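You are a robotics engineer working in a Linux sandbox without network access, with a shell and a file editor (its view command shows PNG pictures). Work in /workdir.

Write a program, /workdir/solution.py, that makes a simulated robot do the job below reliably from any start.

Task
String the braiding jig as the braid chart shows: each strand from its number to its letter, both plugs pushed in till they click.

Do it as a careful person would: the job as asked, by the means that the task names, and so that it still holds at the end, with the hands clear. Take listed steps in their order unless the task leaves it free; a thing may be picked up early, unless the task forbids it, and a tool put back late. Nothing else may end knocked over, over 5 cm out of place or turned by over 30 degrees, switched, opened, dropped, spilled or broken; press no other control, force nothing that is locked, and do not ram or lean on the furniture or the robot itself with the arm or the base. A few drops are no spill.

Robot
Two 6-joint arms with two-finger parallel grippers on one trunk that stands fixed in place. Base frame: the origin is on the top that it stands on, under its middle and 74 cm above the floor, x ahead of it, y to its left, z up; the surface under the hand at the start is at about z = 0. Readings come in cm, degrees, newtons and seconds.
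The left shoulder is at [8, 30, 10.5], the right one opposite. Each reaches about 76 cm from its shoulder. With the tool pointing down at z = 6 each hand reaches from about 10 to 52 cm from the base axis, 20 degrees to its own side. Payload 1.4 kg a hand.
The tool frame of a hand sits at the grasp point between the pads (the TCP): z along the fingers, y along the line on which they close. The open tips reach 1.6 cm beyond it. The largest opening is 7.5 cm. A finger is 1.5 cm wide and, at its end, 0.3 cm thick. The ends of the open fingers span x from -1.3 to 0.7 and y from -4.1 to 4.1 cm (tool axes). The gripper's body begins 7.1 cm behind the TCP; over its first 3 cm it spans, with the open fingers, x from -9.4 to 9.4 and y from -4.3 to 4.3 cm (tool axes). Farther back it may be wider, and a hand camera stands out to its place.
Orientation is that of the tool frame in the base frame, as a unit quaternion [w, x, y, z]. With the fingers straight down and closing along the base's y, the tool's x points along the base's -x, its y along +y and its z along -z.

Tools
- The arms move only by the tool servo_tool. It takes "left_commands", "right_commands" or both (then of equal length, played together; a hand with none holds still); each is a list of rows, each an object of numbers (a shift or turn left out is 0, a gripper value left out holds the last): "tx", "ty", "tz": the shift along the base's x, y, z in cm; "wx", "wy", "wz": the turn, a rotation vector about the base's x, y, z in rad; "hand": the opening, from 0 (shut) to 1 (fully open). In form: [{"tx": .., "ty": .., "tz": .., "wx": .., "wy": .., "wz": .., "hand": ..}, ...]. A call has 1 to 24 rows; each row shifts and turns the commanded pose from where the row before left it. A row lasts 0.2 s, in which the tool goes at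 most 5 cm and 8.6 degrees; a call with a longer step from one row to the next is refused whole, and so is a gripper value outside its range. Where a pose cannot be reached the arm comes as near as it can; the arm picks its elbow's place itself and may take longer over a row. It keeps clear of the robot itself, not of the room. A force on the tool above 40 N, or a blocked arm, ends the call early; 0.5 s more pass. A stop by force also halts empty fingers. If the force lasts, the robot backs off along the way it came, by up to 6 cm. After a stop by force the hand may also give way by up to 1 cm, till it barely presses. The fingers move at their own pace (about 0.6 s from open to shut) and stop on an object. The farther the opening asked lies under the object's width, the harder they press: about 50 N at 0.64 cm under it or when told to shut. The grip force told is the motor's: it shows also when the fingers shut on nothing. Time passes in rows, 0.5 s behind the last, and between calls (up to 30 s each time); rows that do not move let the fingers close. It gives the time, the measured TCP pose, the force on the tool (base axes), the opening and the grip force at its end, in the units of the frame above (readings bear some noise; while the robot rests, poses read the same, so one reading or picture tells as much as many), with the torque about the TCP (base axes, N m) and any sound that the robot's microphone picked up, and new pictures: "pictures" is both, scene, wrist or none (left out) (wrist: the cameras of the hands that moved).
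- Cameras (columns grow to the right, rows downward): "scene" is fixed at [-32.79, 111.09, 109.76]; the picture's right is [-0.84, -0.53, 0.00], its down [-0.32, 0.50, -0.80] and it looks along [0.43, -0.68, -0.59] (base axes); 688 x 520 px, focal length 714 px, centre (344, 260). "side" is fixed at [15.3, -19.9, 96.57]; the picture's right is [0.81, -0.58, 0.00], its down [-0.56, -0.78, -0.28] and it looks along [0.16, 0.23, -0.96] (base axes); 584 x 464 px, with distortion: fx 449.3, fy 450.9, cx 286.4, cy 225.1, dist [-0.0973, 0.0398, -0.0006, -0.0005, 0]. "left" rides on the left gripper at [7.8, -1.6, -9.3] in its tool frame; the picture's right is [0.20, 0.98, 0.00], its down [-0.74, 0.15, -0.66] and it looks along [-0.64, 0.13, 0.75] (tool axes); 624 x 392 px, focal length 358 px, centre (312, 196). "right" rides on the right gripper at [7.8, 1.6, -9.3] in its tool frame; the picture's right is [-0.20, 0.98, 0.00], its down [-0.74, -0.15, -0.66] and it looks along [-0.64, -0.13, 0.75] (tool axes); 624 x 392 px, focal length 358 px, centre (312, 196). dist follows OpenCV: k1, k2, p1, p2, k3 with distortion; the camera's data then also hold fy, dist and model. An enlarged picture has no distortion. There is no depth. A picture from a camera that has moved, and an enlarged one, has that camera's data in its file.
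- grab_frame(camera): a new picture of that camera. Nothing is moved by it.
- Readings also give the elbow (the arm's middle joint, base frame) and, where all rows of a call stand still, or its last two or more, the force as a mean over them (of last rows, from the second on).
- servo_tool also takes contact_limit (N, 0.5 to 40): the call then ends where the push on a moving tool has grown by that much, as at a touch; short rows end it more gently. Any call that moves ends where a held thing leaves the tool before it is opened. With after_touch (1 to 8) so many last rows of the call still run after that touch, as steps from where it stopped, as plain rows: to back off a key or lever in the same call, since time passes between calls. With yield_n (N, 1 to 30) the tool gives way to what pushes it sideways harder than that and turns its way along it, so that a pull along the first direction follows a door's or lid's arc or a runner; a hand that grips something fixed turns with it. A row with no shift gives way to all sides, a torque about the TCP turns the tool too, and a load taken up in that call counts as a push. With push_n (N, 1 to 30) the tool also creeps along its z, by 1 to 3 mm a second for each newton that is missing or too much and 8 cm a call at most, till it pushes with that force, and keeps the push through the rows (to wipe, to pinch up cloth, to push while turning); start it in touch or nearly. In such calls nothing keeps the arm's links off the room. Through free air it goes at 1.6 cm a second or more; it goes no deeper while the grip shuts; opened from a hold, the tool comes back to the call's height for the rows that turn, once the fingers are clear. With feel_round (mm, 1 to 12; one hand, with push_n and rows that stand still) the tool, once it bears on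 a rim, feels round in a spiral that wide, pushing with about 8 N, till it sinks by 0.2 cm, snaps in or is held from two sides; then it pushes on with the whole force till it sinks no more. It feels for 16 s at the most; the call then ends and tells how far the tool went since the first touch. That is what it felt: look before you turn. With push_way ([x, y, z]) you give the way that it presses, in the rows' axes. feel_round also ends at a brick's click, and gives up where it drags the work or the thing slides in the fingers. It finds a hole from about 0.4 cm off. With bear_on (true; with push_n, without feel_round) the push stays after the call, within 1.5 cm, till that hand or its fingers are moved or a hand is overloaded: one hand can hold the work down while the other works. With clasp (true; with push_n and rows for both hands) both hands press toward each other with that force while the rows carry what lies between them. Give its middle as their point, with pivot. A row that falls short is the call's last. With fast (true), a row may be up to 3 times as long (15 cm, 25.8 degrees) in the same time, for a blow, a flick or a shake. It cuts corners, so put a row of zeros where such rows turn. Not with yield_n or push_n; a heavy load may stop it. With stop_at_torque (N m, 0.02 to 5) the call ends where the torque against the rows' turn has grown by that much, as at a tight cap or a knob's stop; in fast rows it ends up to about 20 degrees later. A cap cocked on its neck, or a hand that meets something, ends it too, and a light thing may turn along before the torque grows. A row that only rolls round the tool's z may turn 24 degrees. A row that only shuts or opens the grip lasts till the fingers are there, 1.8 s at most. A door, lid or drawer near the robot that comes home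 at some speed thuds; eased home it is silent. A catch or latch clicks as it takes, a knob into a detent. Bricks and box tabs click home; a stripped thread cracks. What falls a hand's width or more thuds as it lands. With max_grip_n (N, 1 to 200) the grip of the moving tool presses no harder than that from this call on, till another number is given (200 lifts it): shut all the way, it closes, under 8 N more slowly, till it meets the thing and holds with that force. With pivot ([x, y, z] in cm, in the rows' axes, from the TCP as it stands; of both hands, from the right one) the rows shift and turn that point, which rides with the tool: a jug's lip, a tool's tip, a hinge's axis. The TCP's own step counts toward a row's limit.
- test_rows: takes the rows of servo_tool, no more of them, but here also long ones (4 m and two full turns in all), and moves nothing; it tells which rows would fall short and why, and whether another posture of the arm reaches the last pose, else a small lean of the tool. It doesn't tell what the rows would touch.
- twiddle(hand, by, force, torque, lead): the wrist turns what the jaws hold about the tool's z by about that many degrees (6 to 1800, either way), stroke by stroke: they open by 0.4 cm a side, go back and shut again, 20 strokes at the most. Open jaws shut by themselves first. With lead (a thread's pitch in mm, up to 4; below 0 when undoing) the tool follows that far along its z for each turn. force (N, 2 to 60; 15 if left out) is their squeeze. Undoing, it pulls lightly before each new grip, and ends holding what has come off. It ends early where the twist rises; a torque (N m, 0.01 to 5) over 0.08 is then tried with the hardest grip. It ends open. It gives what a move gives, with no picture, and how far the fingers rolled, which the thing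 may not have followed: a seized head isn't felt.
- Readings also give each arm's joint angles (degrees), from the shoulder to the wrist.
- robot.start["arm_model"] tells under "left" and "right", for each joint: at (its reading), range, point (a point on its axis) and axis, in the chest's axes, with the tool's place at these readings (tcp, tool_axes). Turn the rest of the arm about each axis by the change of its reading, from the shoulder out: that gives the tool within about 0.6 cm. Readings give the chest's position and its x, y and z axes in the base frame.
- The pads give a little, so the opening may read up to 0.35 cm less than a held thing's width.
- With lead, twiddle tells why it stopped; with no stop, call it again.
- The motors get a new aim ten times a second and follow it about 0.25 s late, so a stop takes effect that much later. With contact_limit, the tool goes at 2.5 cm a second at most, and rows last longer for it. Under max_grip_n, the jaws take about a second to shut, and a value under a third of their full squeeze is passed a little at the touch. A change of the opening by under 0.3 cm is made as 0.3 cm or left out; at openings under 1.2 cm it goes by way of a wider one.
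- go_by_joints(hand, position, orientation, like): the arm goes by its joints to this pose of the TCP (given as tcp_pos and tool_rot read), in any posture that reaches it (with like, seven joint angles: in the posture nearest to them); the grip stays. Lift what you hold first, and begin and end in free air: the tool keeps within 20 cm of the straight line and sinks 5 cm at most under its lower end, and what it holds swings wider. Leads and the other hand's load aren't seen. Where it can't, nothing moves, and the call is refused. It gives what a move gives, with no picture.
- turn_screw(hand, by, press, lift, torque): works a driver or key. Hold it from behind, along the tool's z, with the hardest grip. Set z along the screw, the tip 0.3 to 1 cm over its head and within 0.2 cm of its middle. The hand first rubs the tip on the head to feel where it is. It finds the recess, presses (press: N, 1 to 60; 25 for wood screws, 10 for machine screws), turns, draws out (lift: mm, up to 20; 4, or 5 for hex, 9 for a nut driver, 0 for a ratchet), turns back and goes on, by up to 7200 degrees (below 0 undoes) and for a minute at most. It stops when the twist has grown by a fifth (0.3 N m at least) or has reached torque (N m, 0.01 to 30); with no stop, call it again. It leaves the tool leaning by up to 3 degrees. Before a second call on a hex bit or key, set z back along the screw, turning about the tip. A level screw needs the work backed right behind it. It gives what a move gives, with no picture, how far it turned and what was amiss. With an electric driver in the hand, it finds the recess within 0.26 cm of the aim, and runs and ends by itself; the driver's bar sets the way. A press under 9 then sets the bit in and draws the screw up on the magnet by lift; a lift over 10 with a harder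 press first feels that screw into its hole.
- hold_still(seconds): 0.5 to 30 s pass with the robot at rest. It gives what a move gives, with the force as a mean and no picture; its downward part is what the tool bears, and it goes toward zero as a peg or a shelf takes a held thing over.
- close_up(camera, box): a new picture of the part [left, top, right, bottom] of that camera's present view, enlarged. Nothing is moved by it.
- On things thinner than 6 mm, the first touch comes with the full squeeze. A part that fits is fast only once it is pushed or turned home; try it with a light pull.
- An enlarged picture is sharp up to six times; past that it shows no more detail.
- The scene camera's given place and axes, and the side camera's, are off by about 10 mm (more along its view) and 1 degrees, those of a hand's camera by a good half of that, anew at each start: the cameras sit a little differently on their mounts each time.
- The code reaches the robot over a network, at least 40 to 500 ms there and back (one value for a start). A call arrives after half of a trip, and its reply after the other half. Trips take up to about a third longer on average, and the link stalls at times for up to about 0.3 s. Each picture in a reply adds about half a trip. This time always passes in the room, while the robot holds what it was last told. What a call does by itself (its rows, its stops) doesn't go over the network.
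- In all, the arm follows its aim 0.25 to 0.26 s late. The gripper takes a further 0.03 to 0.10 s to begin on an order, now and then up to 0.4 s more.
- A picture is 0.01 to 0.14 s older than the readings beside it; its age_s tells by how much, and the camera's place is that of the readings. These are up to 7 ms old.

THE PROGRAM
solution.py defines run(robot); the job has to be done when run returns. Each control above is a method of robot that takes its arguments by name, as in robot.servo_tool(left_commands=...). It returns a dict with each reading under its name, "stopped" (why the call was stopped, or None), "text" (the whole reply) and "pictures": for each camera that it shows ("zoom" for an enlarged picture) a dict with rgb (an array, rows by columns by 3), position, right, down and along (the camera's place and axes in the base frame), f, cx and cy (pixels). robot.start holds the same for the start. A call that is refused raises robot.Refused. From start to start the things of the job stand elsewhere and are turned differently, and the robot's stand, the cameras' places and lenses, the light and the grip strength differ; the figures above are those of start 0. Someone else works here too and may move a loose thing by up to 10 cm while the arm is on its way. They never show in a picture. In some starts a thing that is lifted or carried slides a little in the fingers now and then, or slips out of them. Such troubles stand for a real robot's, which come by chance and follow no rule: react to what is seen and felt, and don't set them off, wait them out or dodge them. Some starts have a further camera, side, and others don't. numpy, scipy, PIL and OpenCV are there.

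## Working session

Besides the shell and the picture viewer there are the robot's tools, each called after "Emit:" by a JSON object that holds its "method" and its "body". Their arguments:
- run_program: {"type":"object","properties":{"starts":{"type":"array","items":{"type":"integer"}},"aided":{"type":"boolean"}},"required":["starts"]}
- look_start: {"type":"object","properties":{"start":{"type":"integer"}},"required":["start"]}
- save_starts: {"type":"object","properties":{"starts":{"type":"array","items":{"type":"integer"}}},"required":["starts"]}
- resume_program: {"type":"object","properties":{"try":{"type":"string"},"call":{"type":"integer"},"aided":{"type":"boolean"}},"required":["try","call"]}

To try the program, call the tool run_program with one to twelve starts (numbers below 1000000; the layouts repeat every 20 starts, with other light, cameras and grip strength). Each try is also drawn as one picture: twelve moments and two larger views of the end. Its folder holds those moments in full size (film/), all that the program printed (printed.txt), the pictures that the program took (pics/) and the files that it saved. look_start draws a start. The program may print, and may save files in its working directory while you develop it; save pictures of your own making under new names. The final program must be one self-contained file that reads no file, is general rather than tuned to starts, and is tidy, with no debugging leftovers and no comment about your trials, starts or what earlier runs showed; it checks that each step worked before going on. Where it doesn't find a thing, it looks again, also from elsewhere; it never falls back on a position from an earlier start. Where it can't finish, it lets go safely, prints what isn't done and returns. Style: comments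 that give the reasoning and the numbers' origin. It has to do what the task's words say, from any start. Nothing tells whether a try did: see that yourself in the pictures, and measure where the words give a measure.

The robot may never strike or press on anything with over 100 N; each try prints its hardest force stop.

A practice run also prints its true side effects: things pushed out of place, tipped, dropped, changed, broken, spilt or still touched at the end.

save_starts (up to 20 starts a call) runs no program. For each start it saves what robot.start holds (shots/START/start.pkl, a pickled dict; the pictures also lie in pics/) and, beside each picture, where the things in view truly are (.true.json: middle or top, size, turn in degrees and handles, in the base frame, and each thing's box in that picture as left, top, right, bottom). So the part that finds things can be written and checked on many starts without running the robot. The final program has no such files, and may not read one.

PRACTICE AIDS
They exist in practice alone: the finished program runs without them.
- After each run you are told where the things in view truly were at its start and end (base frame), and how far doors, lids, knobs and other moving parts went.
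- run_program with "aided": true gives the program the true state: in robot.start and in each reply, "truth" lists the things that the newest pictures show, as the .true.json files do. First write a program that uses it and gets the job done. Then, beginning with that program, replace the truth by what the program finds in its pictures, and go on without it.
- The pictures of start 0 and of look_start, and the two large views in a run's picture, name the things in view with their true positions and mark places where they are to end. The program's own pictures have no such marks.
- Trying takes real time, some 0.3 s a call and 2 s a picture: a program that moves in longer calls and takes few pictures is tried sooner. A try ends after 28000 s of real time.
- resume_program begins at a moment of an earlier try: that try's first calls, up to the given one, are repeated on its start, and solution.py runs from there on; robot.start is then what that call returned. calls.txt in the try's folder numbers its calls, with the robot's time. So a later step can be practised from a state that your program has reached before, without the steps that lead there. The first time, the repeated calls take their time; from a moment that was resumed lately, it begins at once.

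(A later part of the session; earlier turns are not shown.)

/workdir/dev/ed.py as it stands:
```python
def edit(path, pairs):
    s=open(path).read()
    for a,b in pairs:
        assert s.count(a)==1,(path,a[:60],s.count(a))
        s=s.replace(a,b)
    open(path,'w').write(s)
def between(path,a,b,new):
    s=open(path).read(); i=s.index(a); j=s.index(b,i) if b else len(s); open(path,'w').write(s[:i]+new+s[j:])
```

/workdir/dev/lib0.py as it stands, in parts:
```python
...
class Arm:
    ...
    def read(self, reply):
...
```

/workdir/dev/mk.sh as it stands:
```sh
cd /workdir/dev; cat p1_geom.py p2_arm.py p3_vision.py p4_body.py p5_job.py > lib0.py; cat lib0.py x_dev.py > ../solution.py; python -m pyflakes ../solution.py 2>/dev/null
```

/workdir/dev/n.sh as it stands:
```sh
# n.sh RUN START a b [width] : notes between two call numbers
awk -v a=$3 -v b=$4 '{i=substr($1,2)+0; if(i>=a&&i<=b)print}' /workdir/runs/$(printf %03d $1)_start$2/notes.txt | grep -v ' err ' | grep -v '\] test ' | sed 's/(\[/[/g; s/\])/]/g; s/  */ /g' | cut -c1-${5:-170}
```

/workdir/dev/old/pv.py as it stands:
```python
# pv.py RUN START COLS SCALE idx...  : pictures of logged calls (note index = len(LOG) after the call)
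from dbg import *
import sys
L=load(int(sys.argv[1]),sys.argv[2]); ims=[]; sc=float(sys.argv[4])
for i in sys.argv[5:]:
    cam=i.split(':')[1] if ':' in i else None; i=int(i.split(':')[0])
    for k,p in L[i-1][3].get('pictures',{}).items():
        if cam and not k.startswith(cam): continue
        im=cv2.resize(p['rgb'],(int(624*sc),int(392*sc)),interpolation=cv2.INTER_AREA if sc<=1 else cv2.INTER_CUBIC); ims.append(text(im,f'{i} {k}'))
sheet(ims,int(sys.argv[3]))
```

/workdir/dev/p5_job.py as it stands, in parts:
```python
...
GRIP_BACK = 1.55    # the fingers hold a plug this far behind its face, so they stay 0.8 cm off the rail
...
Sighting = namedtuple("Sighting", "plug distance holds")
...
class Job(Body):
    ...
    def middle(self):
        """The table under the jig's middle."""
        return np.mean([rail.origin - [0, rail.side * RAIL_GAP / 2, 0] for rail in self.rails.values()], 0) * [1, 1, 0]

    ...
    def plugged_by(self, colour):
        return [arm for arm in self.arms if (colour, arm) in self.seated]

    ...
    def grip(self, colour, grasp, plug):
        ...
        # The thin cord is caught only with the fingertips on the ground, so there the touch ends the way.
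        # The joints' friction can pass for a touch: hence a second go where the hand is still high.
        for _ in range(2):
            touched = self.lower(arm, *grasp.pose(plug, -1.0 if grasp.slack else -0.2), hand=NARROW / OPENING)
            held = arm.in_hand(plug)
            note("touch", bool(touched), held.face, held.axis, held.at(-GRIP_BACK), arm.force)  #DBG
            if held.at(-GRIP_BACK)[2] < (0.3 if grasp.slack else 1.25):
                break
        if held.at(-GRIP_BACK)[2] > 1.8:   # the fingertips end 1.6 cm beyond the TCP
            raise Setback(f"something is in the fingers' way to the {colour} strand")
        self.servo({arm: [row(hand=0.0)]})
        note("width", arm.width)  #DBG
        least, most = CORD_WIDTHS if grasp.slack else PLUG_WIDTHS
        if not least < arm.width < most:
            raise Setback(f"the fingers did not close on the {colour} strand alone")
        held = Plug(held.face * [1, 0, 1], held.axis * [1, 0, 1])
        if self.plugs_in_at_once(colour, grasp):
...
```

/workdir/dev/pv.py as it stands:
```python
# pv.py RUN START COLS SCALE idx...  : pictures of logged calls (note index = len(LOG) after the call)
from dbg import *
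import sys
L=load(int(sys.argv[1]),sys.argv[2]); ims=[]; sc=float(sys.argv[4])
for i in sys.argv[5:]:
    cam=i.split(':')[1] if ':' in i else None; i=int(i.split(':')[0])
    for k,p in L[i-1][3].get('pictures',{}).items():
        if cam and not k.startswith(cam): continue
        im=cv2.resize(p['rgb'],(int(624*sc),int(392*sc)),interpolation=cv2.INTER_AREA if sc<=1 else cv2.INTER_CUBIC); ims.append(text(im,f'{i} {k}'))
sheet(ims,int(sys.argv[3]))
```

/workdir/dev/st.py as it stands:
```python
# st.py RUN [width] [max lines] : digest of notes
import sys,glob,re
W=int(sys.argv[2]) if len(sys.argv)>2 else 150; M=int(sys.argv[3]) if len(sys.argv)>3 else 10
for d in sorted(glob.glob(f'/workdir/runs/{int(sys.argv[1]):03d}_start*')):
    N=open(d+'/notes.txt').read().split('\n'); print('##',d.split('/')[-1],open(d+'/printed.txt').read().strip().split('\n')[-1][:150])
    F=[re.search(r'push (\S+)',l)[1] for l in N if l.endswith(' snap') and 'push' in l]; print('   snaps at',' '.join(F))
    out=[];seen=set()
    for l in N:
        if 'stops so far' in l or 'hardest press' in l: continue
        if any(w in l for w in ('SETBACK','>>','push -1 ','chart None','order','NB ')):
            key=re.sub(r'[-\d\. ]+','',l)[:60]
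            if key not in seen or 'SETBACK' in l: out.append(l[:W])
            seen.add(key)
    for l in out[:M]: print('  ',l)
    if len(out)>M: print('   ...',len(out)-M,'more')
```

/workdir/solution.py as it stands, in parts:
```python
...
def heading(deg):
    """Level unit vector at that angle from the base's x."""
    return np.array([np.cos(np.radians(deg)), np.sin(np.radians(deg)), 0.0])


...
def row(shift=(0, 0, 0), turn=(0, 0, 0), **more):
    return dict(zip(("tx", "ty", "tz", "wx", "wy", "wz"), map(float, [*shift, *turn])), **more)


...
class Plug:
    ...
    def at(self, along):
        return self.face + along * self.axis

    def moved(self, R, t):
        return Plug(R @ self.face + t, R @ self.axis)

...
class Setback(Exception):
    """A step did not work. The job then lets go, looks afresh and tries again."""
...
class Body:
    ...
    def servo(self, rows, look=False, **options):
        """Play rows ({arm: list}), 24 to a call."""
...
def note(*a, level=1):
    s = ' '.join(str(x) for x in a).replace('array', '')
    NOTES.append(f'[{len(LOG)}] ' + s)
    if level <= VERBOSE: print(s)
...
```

Emit:
{"method": "run_program", "body": {"starts": [31,32,39,20,23,25,28,30,38,52], "aided": false}}

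```text
start 31: the program ran to its end; ended at 598 s after 319 calls; force stops 0; side effects: none; picture: runs/024_start31/film.png
truly, at the start (base frame, cm): orange strand middle [23.5, 19.0, 0.4]; orange cord plug middle [11.0, 17.3, 0.7], turned -85.0 degrees; orange cord plug middle [36.0, 19.6, 0.7], turned -85.0 degrees; green strand middle [20.3, -13.1, 0.4]; green cord plug middle [8.0, -10.3, 0.7], turned -100.0 degrees; green cord plug middle [32.8, -14.7, 0.7], turned -100.0 degrees; blue strand middle [31.9, 27.5, 0.4]; blue cord plug middle [19.4, 27.1, 0.7], turned -91.0 degrees; blue cord plug middle [44.5, 26.7, 0.7], turned -91.0 degrees; yellow strand middle [30.8, -19.5, 0.4]; yellow cord plug middle [18.3, -21.4, 0.7], turned -79.0 degrees; yellow cord plug middle [43.0, -16.6, 0.7], turned -79.0 degrees; round bead middle [32.5, 43.5, 0.9], turned -73.0 degrees; hex bead middle [25.5, 43.5, 0.8], turned -5.0 degrees; hex bead middle [39.5, 50.5, 0.8], turned -39.0 degrees; brass stopper middle [32.5, 50.5, 0.8], turned 90.0 degrees
truly, at the end (base frame, cm): orange strand middle [33.6, 1.0, 2.5]; orange cord plug middle [30.5, -9.4, 3.3], turned 1.0 degrees; orange cord plug middle [38.5, 10.4, 3.3], turned 0.0 degrees; green strand middle [38.5, 1.0, 2.7]; green cord plug middle [38.5, -9.4, 3.3], turned 0.0 degrees; green cord plug middle [34.5, 10.4, 3.3], turned 1.0 degrees; blue strand middle [30.5, 0.0, 2.2]; blue cord plug middle [30.5, 10.3, 3.3], turned -180.0 degrees; blue cord plug middle [26.5, -9.4, 3.3], turned 180.0 degrees; yellow strand middle [32.0, 1.3, 2.4]; yellow cord plug middle [34.5, -9.3, 3.3], turned 1.0 degrees; yellow cord plug middle [26.5, 10.4, 3.3], turned 1.0 degrees; hex bead middle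 [25.5, 43.5, 0.8], turned -5.0 degrees; round bead middle [32.5, 43.5, 0.9], turned -73.0 degrees; round bead middle [25.5, 50.5, 0.9], turned 29.0 degrees; brass stopper middle [32.5, 50.5, 0.8], turned 90.0 degrees
All eight plugs have clicked into the sockets that the chart shows.
seated 8 {'blue': 3, 'yellow': 2, 'orange': 2, 'green': 2}

start 32: the program ran to its end; ended at 634 s after 453 calls; force stops 0; side effects: none; picture: runs/024_start32/film.png
truly, at the start (base frame, cm): orange strand middle [28.2, 18.1, 0.4]; orange cord plug middle [15.7, 19.7, 0.7], turned -102.0 degrees; orange cord plug middle [40.8, 16.4, 0.7], turned -93.0 degrees; green strand middle [25.8, -27.1, 0.4]; green cord plug middle [14.2, -22.3, 0.7], turned -109.0 degrees; green cord plug middle [37.9, -30.7, 0.7], turned -109.0 degrees; blue strand middle [18.0, 15.8, 0.4]; blue cord plug middle [5.5, 14.8, 0.6], turned -87.0 degrees; blue cord plug middle [30.6, 15.2, 0.6], turned -92.0 degrees; yellow strand middle [19.6, -16.9, 0.4]; yellow cord plug middle [7.0, -16.2, 0.7], turned -91.0 degrees; yellow cord plug middle [32.2, -16.5, 0.7], turned -91.0 degrees; round bead middle [27.5, 43.5, 0.9], turned -73.0 degrees; hex bead middle [34.5, 50.5, 0.8], turned -39.0 degrees; hex bead middle [20.5, 43.5, 0.8], turned -5.0 degrees; brass stopper middle [27.5, 50.5, 0.8], turned 90.0 degrees
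truly, at the end (base frame, cm): orange strand middle [30.8, -0.2, 2.4]; orange cord plug middle [33.5, 10.4, 3.3], turned 180.0 degrees; orange cord plug middle [25.5, -9.4, 3.3], turned 179.0 degrees; green strand middle [33.6, 1.0, 2.5]; green cord plug middle [33.5, -9.3, 3.3], turned 0.0 degrees; green cord plug middle [29.5, 10.3, 3.2], turned 1.0 degrees; blue strand middle [21.8, 1.1, 2.4]; blue cord plug middle [21.5, -9.3, 3.3], turned 1.0 degrees; blue cord plug middle [25.5, 10.4, 3.3], turned 0.0 degrees; yellow strand middle [24.2, -0.5, 2.5]; yellow cord plug middle [29.5, -9.3, 3.3], turned -178.0 degrees; yellow cord plug middle [21.5, 10.4, 3.2], turned -180.0 degrees; round bead middle [27.5, 43.5, 0.9], turned -73.0 degrees; hex bead middle [20.5, 43.5, 0.8], turned -5.0 degrees; brass stopper middle [27.5, 50.5, 0.8], turned 90.0 degrees; round bead middle [20.5, 50.5, 0.9], turned 29.0 degrees
All eight plugs have clicked into the sockets that the chart shows.
seated 8 {'blue': 2, 'yellow': 3, 'orange': 2, 'green': 3}

start 39: the program ran to its end; ended at 604 s after 342 calls; force stops 0; side effects: none; picture: runs/024_start39/film.png
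truly, at the start (base frame, cm): orange strand middle [33.1, 12.1, 0.4]; orange cord plug middle [20.5, 11.7, 0.7], turned -91.0 degrees; orange cord plug middle [45.7, 11.3, 0.7], turned -91.0 degrees; green strand middle [34.9, -29.5, 0.4]; green cord plug middle [22.6, -26.9, 0.7], turned -99.0 degrees; green cord plug middle [47.4, -31.0, 0.7], turned -99.0 degrees; blue strand middle [29.4, 21.8, 0.4]; blue cord plug middle [18.0, 16.4, 0.7], turned -67.0 degrees; blue cord plug middle [41.1, 26.3, 0.7], turned -67.0 degrees; yellow strand middle [22.0, -22.9, 0.4]; yellow cord plug middle [10.8, -17.2, 0.7], turned -114.0 degrees; yellow cord plug middle [33.7, -27.5, 0.7], turned -114.0 degrees; round bead middle [32.5, 38.5, 0.9], turned -73.0 degrees; hex bead middle [39.5, 45.5, 0.8], turned -39.0 degrees; hex bead middle [25.5, 38.5, 0.8], turned -5.0 degrees; braid chart middle [59.4, -3.8, 13.3], turned -91.0 degrees
truly, at the end (base frame, cm): orange strand middle [33.2, -3.8, 2.7]; orange cord plug middle [30.5, -14.3, 3.2], turned -1.0 degrees; orange cord plug middle [38.5, 5.4, 3.3], turned 0.0 degrees; green strand middle [38.6, -4.0, 2.4]; green cord plug middle [38.5, -14.4, 3.3], turned 0.0 degrees; green cord plug middle [34.5, 5.4, 3.3], turned 0.0 degrees; blue strand middle [30.5, -5.0, 2.3]; blue cord plug middle [30.5, 5.4, 3.3], turned -179.0 degrees; blue cord plug middle [26.5, -14.4, 3.3], turned 180.0 degrees; yellow strand middle [31.9, -3.8, 2.5]; yellow cord plug middle [34.5, -14.4, 3.3], turned 0.0 degrees; yellow cord plug middle [26.5, 5.4, 3.3], turned 0.0 degrees; hex bead middle [25.5, 38.5, 0.8], turned -5.0 degrees; round bead middle [32.5, 38.5, 0.9], turned -73.0 degrees; braid chart middle [59.4, -3.8, 13.3], turned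 -91.0 degrees; bead leaflet middle [58.9, 56.5, 13.3], turned -90.0 degrees
All eight plugs have clicked into the sockets that the chart shows.
seated 8 {'blue': 2, 'yellow': 3, 'orange': 3, 'green': 2}

start 20: the program ran to its end; ended at 607 s after 291 calls; force stops 0; side effects: none; picture: runs/024_start20/film.png
truly, at the start (base frame, cm): orange strand middle [46.5, 21.1, 0.4]; orange cord plug middle [34.6, 17.0, 0.7], turned -73.0 degrees; orange cord plug middle [58.7, 24.2, 0.7], turned -73.0 degrees; green strand middle [42.6, -19.8, 0.6]; green cord plug middle [31.0, -15.1, 0.6], turned 66.0 degrees; green cord plug middle [53.7, -25.8, 0.6], turned 63.0 degrees; blue strand middle [44.3, 27.8, 0.4]; blue cord plug middle [32.5, 23.4, 0.7], turned -72.0 degrees; blue cord plug middle [56.4, 31.2, 0.7], turned -72.0 degrees; yellow strand middle [26.6, -15.1, 0.4]; yellow cord plug middle [15.7, -8.9, 0.6], turned -117.0 degrees; yellow cord plug middle [38.2, -20.0, 0.6], turned -115.0 degrees; round bead middle [37.5, 43.5, 0.9], turned -73.0 degrees; hex bead middle [30.5, 43.5, 0.8], turned -5.0 degrees; brass stopper middle [37.5, 50.5, 0.8], turned 90.0 degrees; hex bead middle [44.5, 50.5, 0.8], turned -39.0 degrees
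truly, at the end (base frame, cm): orange strand middle [41.1, -0.2, 2.7]; orange cord plug middle [43.5, 10.4, 3.3], turned 180.0 degrees; orange cord plug middle [35.5, -9.4, 3.3], turned 180.0 degrees; green strand middle [39.4, 0.2, 2.8]; green cord plug middle [43.5, -9.4, 3.3], turned 180.0 degrees; green cord plug middle [39.5, 10.4, 3.2], turned 177.0 degrees; blue strand middle [35.6, 0.1, 2.3]; blue cord plug middle [35.5, 10.4, 3.3], turned -179.0 degrees; blue cord plug middle [31.5, -9.4, 3.3], turned -180.0 degrees; yellow strand middle [36.9, 1.2, 2.5]; yellow cord plug middle [39.5, -9.4, 3.3], turned 1.0 degrees; yellow cord plug middle [31.5, 10.4, 3.3], turned 0.0 degrees; hex bead middle [30.5, 43.5, 0.8], turned -5.0 degrees; round bead middle [37.5, 43.5, 0.9], turned -73.0 degrees; round bead middle [30.5, 50.5, 0.9], turned 29.0 degrees; brass stopper middle [37.5, 50.5, 0.8], turned 90.0 degrees
All eight plugs have clicked into the sockets that the chart shows.
seated 8 {'blue': 3, 'yellow': 2, 'orange': 2, 'green': 3}

start 23: the program ran to its end; ended at 564 s after 259 calls; force stops 0; side effects: none; picture: runs/024_start23/film.png
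truly, at the start (base frame, cm): orange strand middle [30.7, 28.1, 1.2]; orange cord plug middle [18.7, 31.5, 0.7], turned -110.0 degrees; orange cord plug middle [43.2, 26.2, 0.7], turned -94.0 degrees; green strand middle [30.0, -20.1, 0.4]; green cord plug middle [17.5, -18.4, 0.7], turned -95.0 degrees; green cord plug middle [42.6, -20.7, 0.7], turned -95.0 degrees; blue strand middle [39.2, 25.6, 0.4]; blue cord plug middle [27.1, 29.1, 0.6], turned -108.0 degrees; blue cord plug middle [51.0, 21.0, 0.6], turned -110.0 degrees; yellow strand middle [42.4, -18.2, 0.4]; yellow cord plug middle [30.4, -14.4, 0.7], turned -105.0 degrees; yellow cord plug middle [54.7, -20.9, 0.7], turned -105.0 degrees; round bead middle [37.5, 48.5, 0.9], turned -73.0 degrees; hex bead middle [30.5, 48.5, 0.8], turned -5.0 degrees; braid chart middle [64.5, 5.3, 13.3], turned -90.0 degrees; bead leaflet middle [63.9, 66.5, 13.3], turned -90.0 degrees
truly, at the end (base frame, cm): orange strand middle [41.2, 4.9, 2.5]; orange cord plug middle [43.6, 15.3, 3.3], turned 15.0 degrees; orange cord plug middle [35.5, -4.4, 3.3], turned -176.0 degrees; green strand middle [43.6, 6.0, 2.6]; green cord plug middle [43.5, -4.4, 3.3], turned 0.0 degrees; green cord plug middle [39.5, 15.4, 3.3], turned 0.0 degrees; blue strand middle [35.6, 5.0, 2.3]; blue cord plug middle [35.5, 15.3, 3.3], turned 180.0 degrees; blue cord plug middle [31.5, -4.4, 3.3], turned 179.0 degrees; yellow strand middle [36.9, 6.2, 2.8]; yellow cord plug middle [39.5, -4.4, 3.3], turned 0.0 degrees; yellow cord plug middle [31.5, 15.4, 3.3], turned 0.0 degrees; hex bead middle [30.5, 48.5, 0.8], turned -5.0 degrees; round bead middle [37.5, 48.5, 0.9], turned -73.0 degrees; braid chart middle [64.5, 5.3, 13.3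], turned -90.0 degrees
All eight plugs have clicked into the sockets that the chart shows.
seated 8 {'orange': 2, 'blue': 2, 'yellow': 2, 'green': 2}

start 25: the program ran to its end; ended at 469 s after 242 calls; force stops 0; side effects: none; picture: runs/024_start25/film.png
truly, at the start (base frame, cm): orange strand middle [28.4, 22.8, 0.4]; orange cord plug middle [16.1, 19.9, 0.7], turned -79.0 degrees; orange cord plug middle [40.8, 24.5, 0.7], turned -79.0 degrees; green strand middle [24.8, -17.6, 0.4]; green cord plug middle [14.2, -10.8, 0.6], turned -120.0 degrees; green cord plug middle [36.0, -23.4, 0.6], turned -120.0 degrees; blue strand middle [39.1, 34.2, 0.4]; blue cord plug middle [26.6, 35.7, 0.7], turned -99.0 degrees; blue cord plug middle [51.4, 31.7, 0.7], turned -99.0 degrees; yellow strand middle [36.8, -17.0, 0.4]; yellow cord plug middle [25.5, -22.6, 0.7], turned -61.0 degrees; yellow cord plug middle [47.6, -10.5, 0.6], turned -61.0 degrees; round bead middle [37.5, 48.5, 0.9], turned -73.0 degrees; hex bead middle [30.5, 48.5, 0.8], turned -5.0 degrees; hex bead middle [44.5, 55.5, 0.8], turned -39.0 degrees; braid chart middle [63.9, 5.5, 13.3], turned -90.0 degrees
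truly, at the end (base frame, cm): orange strand middle [40.9, 4.9, 2.5]; orange cord plug middle [43.5, 15.4, 3.3], turned 180.0 degrees; orange cord plug middle [35.5, -4.4, 3.3], turned 180.0 degrees; green strand middle [43.6, 6.0, 2.5]; green cord plug middle [43.5, -4.4, 3.3], turned 0.0 degrees; green cord plug middle [39.5, 15.3, 3.2], turned 1.0 degrees; blue strand middle [35.6, 5.0, 2.3]; blue cord plug middle [35.5, 15.4, 3.3], turned -179.0 degrees; blue cord plug middle [31.5, -4.4, 3.3], turned 179.0 degrees; yellow strand middle [36.8, 6.2, 2.5]; yellow cord plug middle [39.5, -4.4, 3.3], turned 0.0 degrees; yellow cord plug middle [31.5, 15.4, 3.3], turned 1.0 degrees; hex bead middle [30.5, 48.5, 0.8], turned -5.0 degrees; braid chart middle [63.9, 5.5, 13.3], turned -90.0 degrees
All eight plugs have clicked into the sockets that the chart shows.
seated 8 {'blue': 2, 'yellow': 2, 'orange': 2, 'green': 2}

start 28: the program ran to its end; ended at 519 s after 292 calls; force stops 0; side effects: none; picture: runs/024_start28/film.png
truly, at the start (base frame, cm): orange strand middle [27.9, 13.3, 0.4]; orange cord plug middle [15.5, 15.2, 0.7], turned -101.0 degrees; orange cord plug middle [40.2, 10.4, 0.7], turned -101.0 degrees; green strand middle [28.0, -26.4, 0.4]; green cord plug middle [15.6, -24.6, 0.7], turned -94.0 degrees; green cord plug middle [40.6, -27.2, 0.7], turned -95.0 degrees; blue strand middle [34.0, 23.5, 0.4]; blue cord plug middle [21.5, 24.0, 0.7], turned -95.0 degrees; blue cord plug middle [46.5, 21.9, 0.7], turned -95.0 degrees; yellow strand middle [26.9, -27.1, 0.5]; yellow cord plug middle [14.5, -29.6, 0.6], turned -77.0 degrees; yellow cord plug middle [38.9, -23.4, 0.6], turned -75.0 degrees; round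 bead middle [37.5, 38.5, 0.9], turned -73.0 degrees; hex bead middle [30.5, 38.5, 0.8], turned -5.0 degrees; brass stopper middle [37.5, 45.5, 0.8], turned 90.0 degrees; hex bead middle [44.5, 45.5, 0.8], turned -39.0 degrees
truly, at the end (base frame, cm): orange strand middle [40.8, -5.1, 2.5]; orange cord plug middle [43.5, 5.3, 3.3], turned -180.0 degrees; orange cord plug middle [35.5, -14.4, 3.3], turned 180.0 degrees; green strand middle [43.6, -4.0, 2.6]; green cord plug middle [43.5, -14.4, 3.3], turned -1.0 degrees; green cord plug middle [39.5, 5.4, 3.3], turned 1.0 degrees; blue strand middle [35.6, -5.0, 2.3]; blue cord plug middle [35.5, 5.3, 3.2], turned -179.0 degrees; blue cord plug middle [31.5, -14.4, 3.3], turned 179.0 degrees; yellow strand middle [36.9, -3.9, 2.5]; yellow cord plug middle [39.5, -14.4, 3.3], turned 0.0 degrees; yellow cord plug middle [31.5, 5.4, 3.3], turned 0.0 degrees; hex bead middle [30.5, 38.5, 0.8], turned -5.0 degrees; round bead middle [37.5, 38.5, 0.9], turned -73.0 degrees
All eight plugs have clicked into the sockets that the chart shows.
seated 8 {'blue': 2, 'yellow': 3, 'orange': 2, 'green': 2}

start 30: the program ran to its end; ended at 528 s after 246 calls; force stops 0; side effects: none; picture: runs/024_start30/film.png
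truly, at the start (base frame, cm): orange strand middle [26.5, 9.1, 0.4]; orange cord plug middle [15.2, 3.8, 0.7], turned -66.0 degrees; orange cord plug middle [38.6, 12.5, 0.7], turned -75.0 degrees; green strand middle [49.0, -30.2, 0.4]; green cord plug middle [36.5, -29.2, 0.7], turned -92.0 degrees; green cord plug middle [61.6, -30.1, 0.7], turned -92.0 degrees; blue strand middle [27.6, 17.3, 0.4]; blue cord plug middle [15.1, 15.6, 0.7], turned -85.0 degrees; blue cord plug middle [40.1, 17.8, 0.7], turned -85.0 degrees; yellow strand middle [26.6, -17.2, 0.4]; yellow cord plug middle [15.5, -11.4, 0.6], turned -116.0 degrees; yellow cord plug middle [38.3, -21.6, 0.6], turned -112.0 degrees; round bead middle [37.5, 38.5, 0.9], turned -73.0 degrees; brass stopper middle [37.5, 45.5, 0.8], turned 90.0 degrees; hex bead middle [44.5, 45.5, 0.8], turned -39.0 degrees; braid chart middle [64.5, -5.6, 13.3], turned -89.0 degrees
truly, at the end (base frame, cm): orange strand middle [41.0, -5.2, 2.5]; orange cord plug middle [43.5, 5.3, 3.3], turned 180.0 degrees; orange cord plug middle [35.5, -14.3, 3.2], turned -180.0 degrees; green strand middle [43.6, -4.0, 2.6]; green cord plug middle [43.5, -14.4, 3.3], turned -1.0 degrees; green cord plug middle [39.5, 5.4, 3.3], turned 0.0 degrees; blue strand middle [35.6, -5.0, 2.3]; blue cord plug middle [35.5, 5.3, 3.2], turned -180.0 degrees; blue cord plug middle [31.5, -14.4, 3.3], turned 180.0 degrees; yellow strand middle [36.9, -3.8, 2.5]; yellow cord plug middle [39.5, -14.4, 3.3], turned 0.0 degrees; yellow cord plug middle [31.5, 5.4, 3.3], turned 1.0 degrees; round bead middle [37.5, 38.5, 0.9], turned -73.0 degrees; hex bead middle [44.5, 45.5, 0.8], turned -39.0 degrees; braid chart middle [64.5, -5.6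, 13.3], turned -89.0 degrees
All eight plugs have clicked into the sockets that the chart shows.
seated 8 {'blue': 2, 'yellow': 2, 'orange': 2, 'green': 2}

start 38: the program ran to its end; ended at 562 s after 351 calls; force stops 0; side effects: none; picture: runs/024_start38/film.png
truly, at the start (base frame, cm): orange strand middle [21.6, 18.4, 0.4]; orange cord plug middle [9.1, 16.6, 0.7], turned -84.0 degrees; orange cord plug middle [34.2, 19.1, 0.7], turned -84.0 degrees; green strand middle [26.8, -27.7, 0.4]; green cord plug middle [14.4, -30.0, 0.7], turned -77.0 degrees; green cord plug middle [38.9, -24.3, 0.7], turned -77.0 degrees; blue strand middle [28.6, 29.8, 0.4]; blue cord plug middle [17.8, 23.2, 0.7], turned -61.0 degrees; blue cord plug middle [39.8, 35.3, 0.7], turned -61.0 degrees; yellow strand middle [32.8, -17.2, 0.4]; yellow cord plug middle [20.3, -18.6, 0.7], turned -81.0 degrees; yellow cord plug middle [45.1, -14.6, 0.7], turned -81.0 degrees; round bead middle [32.5, 43.5, 0.9], turned -73.0 degrees; hex bead middle [25.5, 43.5, 0.8], turned -5.0 degrees; hex bead middle [39.5, 50.5, 0.8], turned -39.0 degrees; brass stopper middle [32.5, 50.5, 0.8], turned 90.0 degrees
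truly, at the end (base frame, cm): orange strand middle [35.8, -0.1, 2.5]; orange cord plug middle [38.5, 10.3, 3.3], turned 180.0 degrees; orange cord plug middle [30.5, -9.4, 3.3], turned 180.0 degrees; green strand middle [38.7, 1.0, 2.6]; green cord plug middle [38.5, -9.4, 3.3], turned 0.0 degrees; green cord plug middle [34.5, 10.4, 3.3], turned 0.0 degrees; blue strand middle [30.5, 0.0, 2.3]; blue cord plug middle [30.5, 10.3, 3.3], turned -179.0 degrees; blue cord plug middle [26.5, -9.4, 3.3], turned 179.0 degrees; yellow strand middle [31.9, 1.1, 2.4]; yellow cord plug middle [34.5, -9.4, 3.3], turned 0.0 degrees; yellow cord plug middle [26.5, 10.3, 3.2], turned 2.0 degrees; hex bead middle [25.5, 43.5, 0.8], turned -5.0 degrees; round bead middle [32.5, 43.5, 0.9], turned -73.0 degrees; round bead middle [25.5, 50.5, 0.9], turned 29.0 degrees; brass stopper middle [32.5, 50.5, 0.8], turned 90.0 degrees
All eight plugs have clicked into the sockets that the chart shows.
seated 8 {'blue': 2, 'yellow': 2, 'orange': 3, 'green': 3}

start 52: the program ran to its end; ended at 813 s after 593 calls; force stops 0; side effects: none; picture: runs/024_start52/film.png
truly, at the start (base frame, cm): orange strand middle [28.2, 18.1, 0.4]; orange cord plug middle [15.7, 19.7, 0.7], turned -102.0 degrees; orange cord plug middle [40.8, 16.4, 0.7], turned -93.0 degrees; green strand middle [25.8, -27.1, 0.4]; green cord plug middle [14.2, -22.3, 0.7], turned -109.0 degrees; green cord plug middle [37.9, -30.7, 0.7], turned -109.0 degrees; blue strand middle [18.0, 15.8, 0.4]; blue cord plug middle [5.5, 14.8, 0.6], turned -87.0 degrees; blue cord plug middle [30.6, 15.2, 0.6], turned -92.0 degrees; yellow strand middle [19.6, -16.9, 0.4]; yellow cord plug middle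 [7.0, -16.2, 0.7], turned -91.0 degrees; yellow cord plug middle [32.2, -16.5, 0.7], turned -91.0 degrees; round bead middle [27.5, 43.5, 0.9], turned -73.0 degrees; braid chart middle [53.9, 0.5, 13.3], turned -90.0 degrees; bead leaflet middle [53.9, 61.5, 13.3], turned -90.0 degrees
truly, at the end (base frame, cm): orange strand middle [30.9, -0.2, 2.6]; orange cord plug middle [33.5, 10.4, 3.3], turned 180.0 degrees; orange cord plug middle [25.5, -9.4, 3.3], turned 179.0 degrees; green strand middle [30.5, 0.7, 3.0]; green cord plug middle [33.5, -9.4, 3.3], turned 179.0 degrees; green cord plug middle [29.5, 10.4, 3.3], turned 179.0 degrees; blue strand middle [21.9, 1.1, 2.3]; blue cord plug middle [21.5, -9.4, 3.3], turned 0.0 degrees; blue cord plug middle [25.5, 10.4, 3.3], turned 0.0 degrees; yellow strand middle [26.9, 1.1, 2.4]; yellow cord plug middle [29.5, -9.4, 3.3], turned 0.0 degrees; yellow cord plug middle [21.5, 10.3, 3.2], turned -1.0 degrees; hex bead middle [20.5, 43.5, 0.8], turned -5.0 degrees; braid chart middle [53.9, 0.5, 13.3], turned -90.0 degrees; bead leaflet middle [53.9, 61.5, 13.3], turned -90.0 degrees
All eight plugs have clicked into the sockets that the chart shows.
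seated 8 {'blue': 2, 'yellow': 3, 'orange': 2, 'green': 4}
```

```bash
cd /workdir/dev; python st.py 24 130 8 | grep -v 'order\|snaps'; grep -c 'rail None' /workdir/runs/024_*/notes.txt | grep -v ':0'; grep -h 'heard\|thud' /workdir/runs/02[124]_*/notes.txt | head
```

```text
## 024_start20 seated 8 {'blue': 3, 'yellow': 2, 'orange': 2, 'green': 3}
   [2]    >> ['head pan, tilt: [15.6, 54.8]']
   [58] NB lay blue [-14.45  -2.2    0.65] -132
   [222] NB lay green [ 13.03 -30.6    0.65] 0
## 024_start23 seated 8 {'orange': 2, 'blue': 2, 'yellow': 2, 'green': 2}
## 024_start25 seated 8 {'blue': 2, 'yellow': 2, 'orange': 2, 'green': 2}
## 024_start28 seated 8 {'blue': 2, 'yellow': 3, 'orange': 2, 'green': 2}
   [2]    >> ['head pan, tilt: [-1.4, 57.8]']
   [102] NB lay yellow [ 13.08 -30.07   0.65] -6
## 024_start30 seated 8 {'blue': 2, 'yellow': 2, 'orange': 2, 'green': 2}
## 024_start31 seated 8 {'blue': 3, 'yellow': 2, 'orange': 2, 'green': 2}
   [54] NB lay blue [18.14 32.55  0.65] 3
## 024_start32 seated 8 {'blue': 2, 'yellow': 3, 'orange': 2, 'green': 3}
   [204] NB lay yellow [  4.29 -33.33   0.65] 171
   [381] NB lay green [ 22.88 -29.36   0.65] 0
## 024_start38 seated 8 {'blue': 2, 'yellow': 2, 'orange': 3, 'green': 3}
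   [184] NB lay orange [17.81 31.62  0.65] 3
   [282] NB lay green [ 17.9  -30.78   0.65] 0
## 024_start39 seated 8 {'blue': 2, 'yellow': 3, 'orange': 3, 'green': 2}
   [118] NB lay yellow [ 17.47 -34.69   0.65] -12
   [208] NB lay orange [18.51 32.41  0.65] -3
## 024_start52 seated 8 {'blue': 2, 'yellow': 3, 'orange': 2, 'green': 4}
   [269] NB lay yellow [ 18.64 -35.57   0.65] -9
   [441] SETBACK something is in the fingers' way to the green strand
   [522] NB lay green [ 14.48 -29.3    0.65] 0
```

```bash
cd /workdir/dev; cat > t_trouble.py <<'EOF'
import glob,re,sys,numpy as np
for d in sorted(sum([glob.glob(f'/workdir/runs/{int(r):03d}_start*') for r in sys.argv[1:]],[])):
    N=open(d+'/notes.txt').read().split('\n'); out=[]; prev=None; slack=0; laid=False
    for l in N:
        i=l[:l.find(']')+1]; v=[float(x) for x in re.findall(r'-?\d+\.?\d*',l[len(i):])]
        if '] width' in l: prev=None
        if '] NB lay' in l: laid=True
        if '] held' in l:
            if prev is not None and np.linalg.norm(np.array(v[1:4])-prev)>0.35: out.append(f'{i} slid {np.round(np.array(v[1:4])-prev,1)}')
            prev=np.array(v[1:4])
        if '] look' in l:
            a=np.array(v).reshape(-1,4); m=np.linalg.norm(a[:,:2],axis=1).min() if len(a) else 99
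            if m>4 and not laid: out.append(f'{i} look {m:.1f}')
            laid=False
    if out: print(d.split('/')[-1],out)
EOF
python t_trouble.py 19 20 21 22 24 | cut -c1-220; sh n.sh 24 52 395 441 140 | tail -12; python pv.py 24 23 2 1 $(grep 'inspect orange' /workdir/runs/024_start23/notes.txt | sed 's/\[\([0-9]*\)\].*/\1/')
```

```text
019_start0 ['[226] slid [-0.5  0.   0.1]', '[239] slid [ 0.5  0.1 -0.2]']
019_start12 ['[108] look 5.6', '[1060] slid [-0.4  0.   0.2]', '[1075] slid [ 0.3  0.  -0.3]']
019_start14 ['[133] look 23.0']
019_start3 ['[196] look 99.0', '[203] look 99.0', '[210] look 99.0', '[242] look 99.0', '[338] look 99.0', '[345] look 99.0', '[351] look 99.0', '[400] look 99.0', '[424] look 99.0', '[479] look 99.0']
019_start8 ['[55] look 99.0']
020_start14 ['[137] look 14.3']
020_start18 ['[204] look 25.2', '[210] look 99.0']
021_start29 ['[220] slid [-0.7 -0.2  1.1]']
022_start31 ['[262] look 4.2']
024_start31 ['[259] look 4.2']
[398] == green 11 right True 0 -10 0 [-15.38 -21.27 0.65] 159 2.9 
[400] look [([ 1.08, -2.28, -0.08], 1), ([ 27.19, -12.48, 0.05], -179)]
[418] == green 123 right False 15 0 0 [ 8.84 -30.73 0.64] -21 6.8 
[420] look [([ 0.7 , -0.12, -0. ], -1)]
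[435] == green 94 right False 15 0 0 [ 9.54 -30.85 0.64] -22 6.8 
[437] hover 3.2 1.0 [-2.4 0.01 6.6 ] [-0.96 -0.01 0.27] [ 39.09 -31.85 -0.58]
[439] hover 1.8 1.0 [-1.22 0.35 3.18] [-0.96 0. 0.27] [ 39.16 -31.54 -0.33]
[440] touch True [-2.25 0.42 2.26] [-0.97 0. 0.25] [-0.75 0.41 1.87] [-0.2 -0.6 0.8]
[441] touch True [-2.28 0.39 2.22] [-0.97 0. 0.23] [-0.77 0.38 1.86] [-0.1 -0.6 -1. ]
[441] SETBACK something is in the fingers' way to the green strand
```

View /workdir/tmp/m.png

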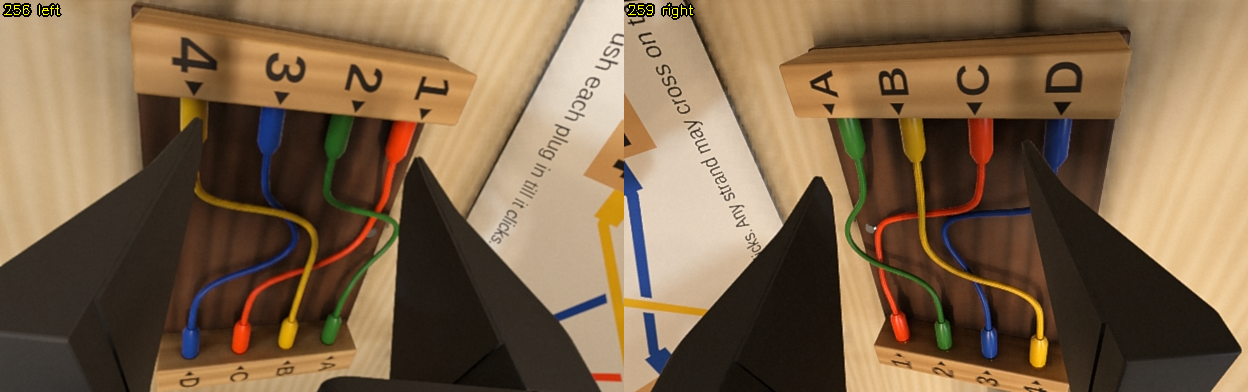

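```bash
cd /workdir/dev; python - <<'EOF'
from ed import *
edit('p5_job.py',[("if held.at(-GRIP_BACK)[2] > 1.8:   # the fingertips end 1.6 cm beyond the TCP","if held.at(-GRIP_BACK)[2] > 2.1:   # the fingertips end 1.6 cm beyond the TCP, and the estimate is good to 0.5")])
EOF
cat > x_fault.py <<'EOF'

# dev only: fault injection
_carry, _approach, _grip, _run2 = Job.carry, Job.approach, Job.grip, run
F = {}
def carry(self, arm, path, **o):
    F['n'] += 1
    _carry(self, arm, path, **o)
    if F['n'] in F['drops'] and self.holding:
        note('NB DROP', self.holding.colour, len(self.plugged_by(self.holding.colour)), arm.name, arm.p - self.middle())
        self.servo({arm: [row(hand=0.4)]}); self.servo({arm: [row()] * 3}); r = self.servo({arm: [row(hand=0.0)]}, look=True)
        note('NB after', arm.width)
        raise Setback('dropped')
def approach(self, colour):
    F['a'] += 1
    if F['a'] in F['moves'] and self.seen[colour]:
        d = 10 * heading(F['rng'].uniform(0, 360)); note('NB MOVE', colour, d)
        self.seen[colour] = [Sighting(s.plug.moved(np.eye(3), d), s.distance, [h._replace(plug=h.plug.moved(np.eye(3), d)) for h in s.holds]) for s in self.seen[colour]]
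    return _approach(self, colour)
Job.carry, Job.approach = carry, approach
def run(robot):
    rng = np.random.default_rng(int(abs(sum(robot.start['left_tcp_pos']) + 7 * robot.start['right_tcp_pos'][2]) * 1000) + SEED)
    F.update(n=0, a=0, rng=rng, drops=set(rng.integers(1, 70, 3).tolist()), moves=set(rng.integers(1, 9, 2).tolist()))
    _run2(robot)
SEED = 0
EOF
sh mk.sh; cat x_fault.py >> ../solution.py
```

```text
(no output)
```

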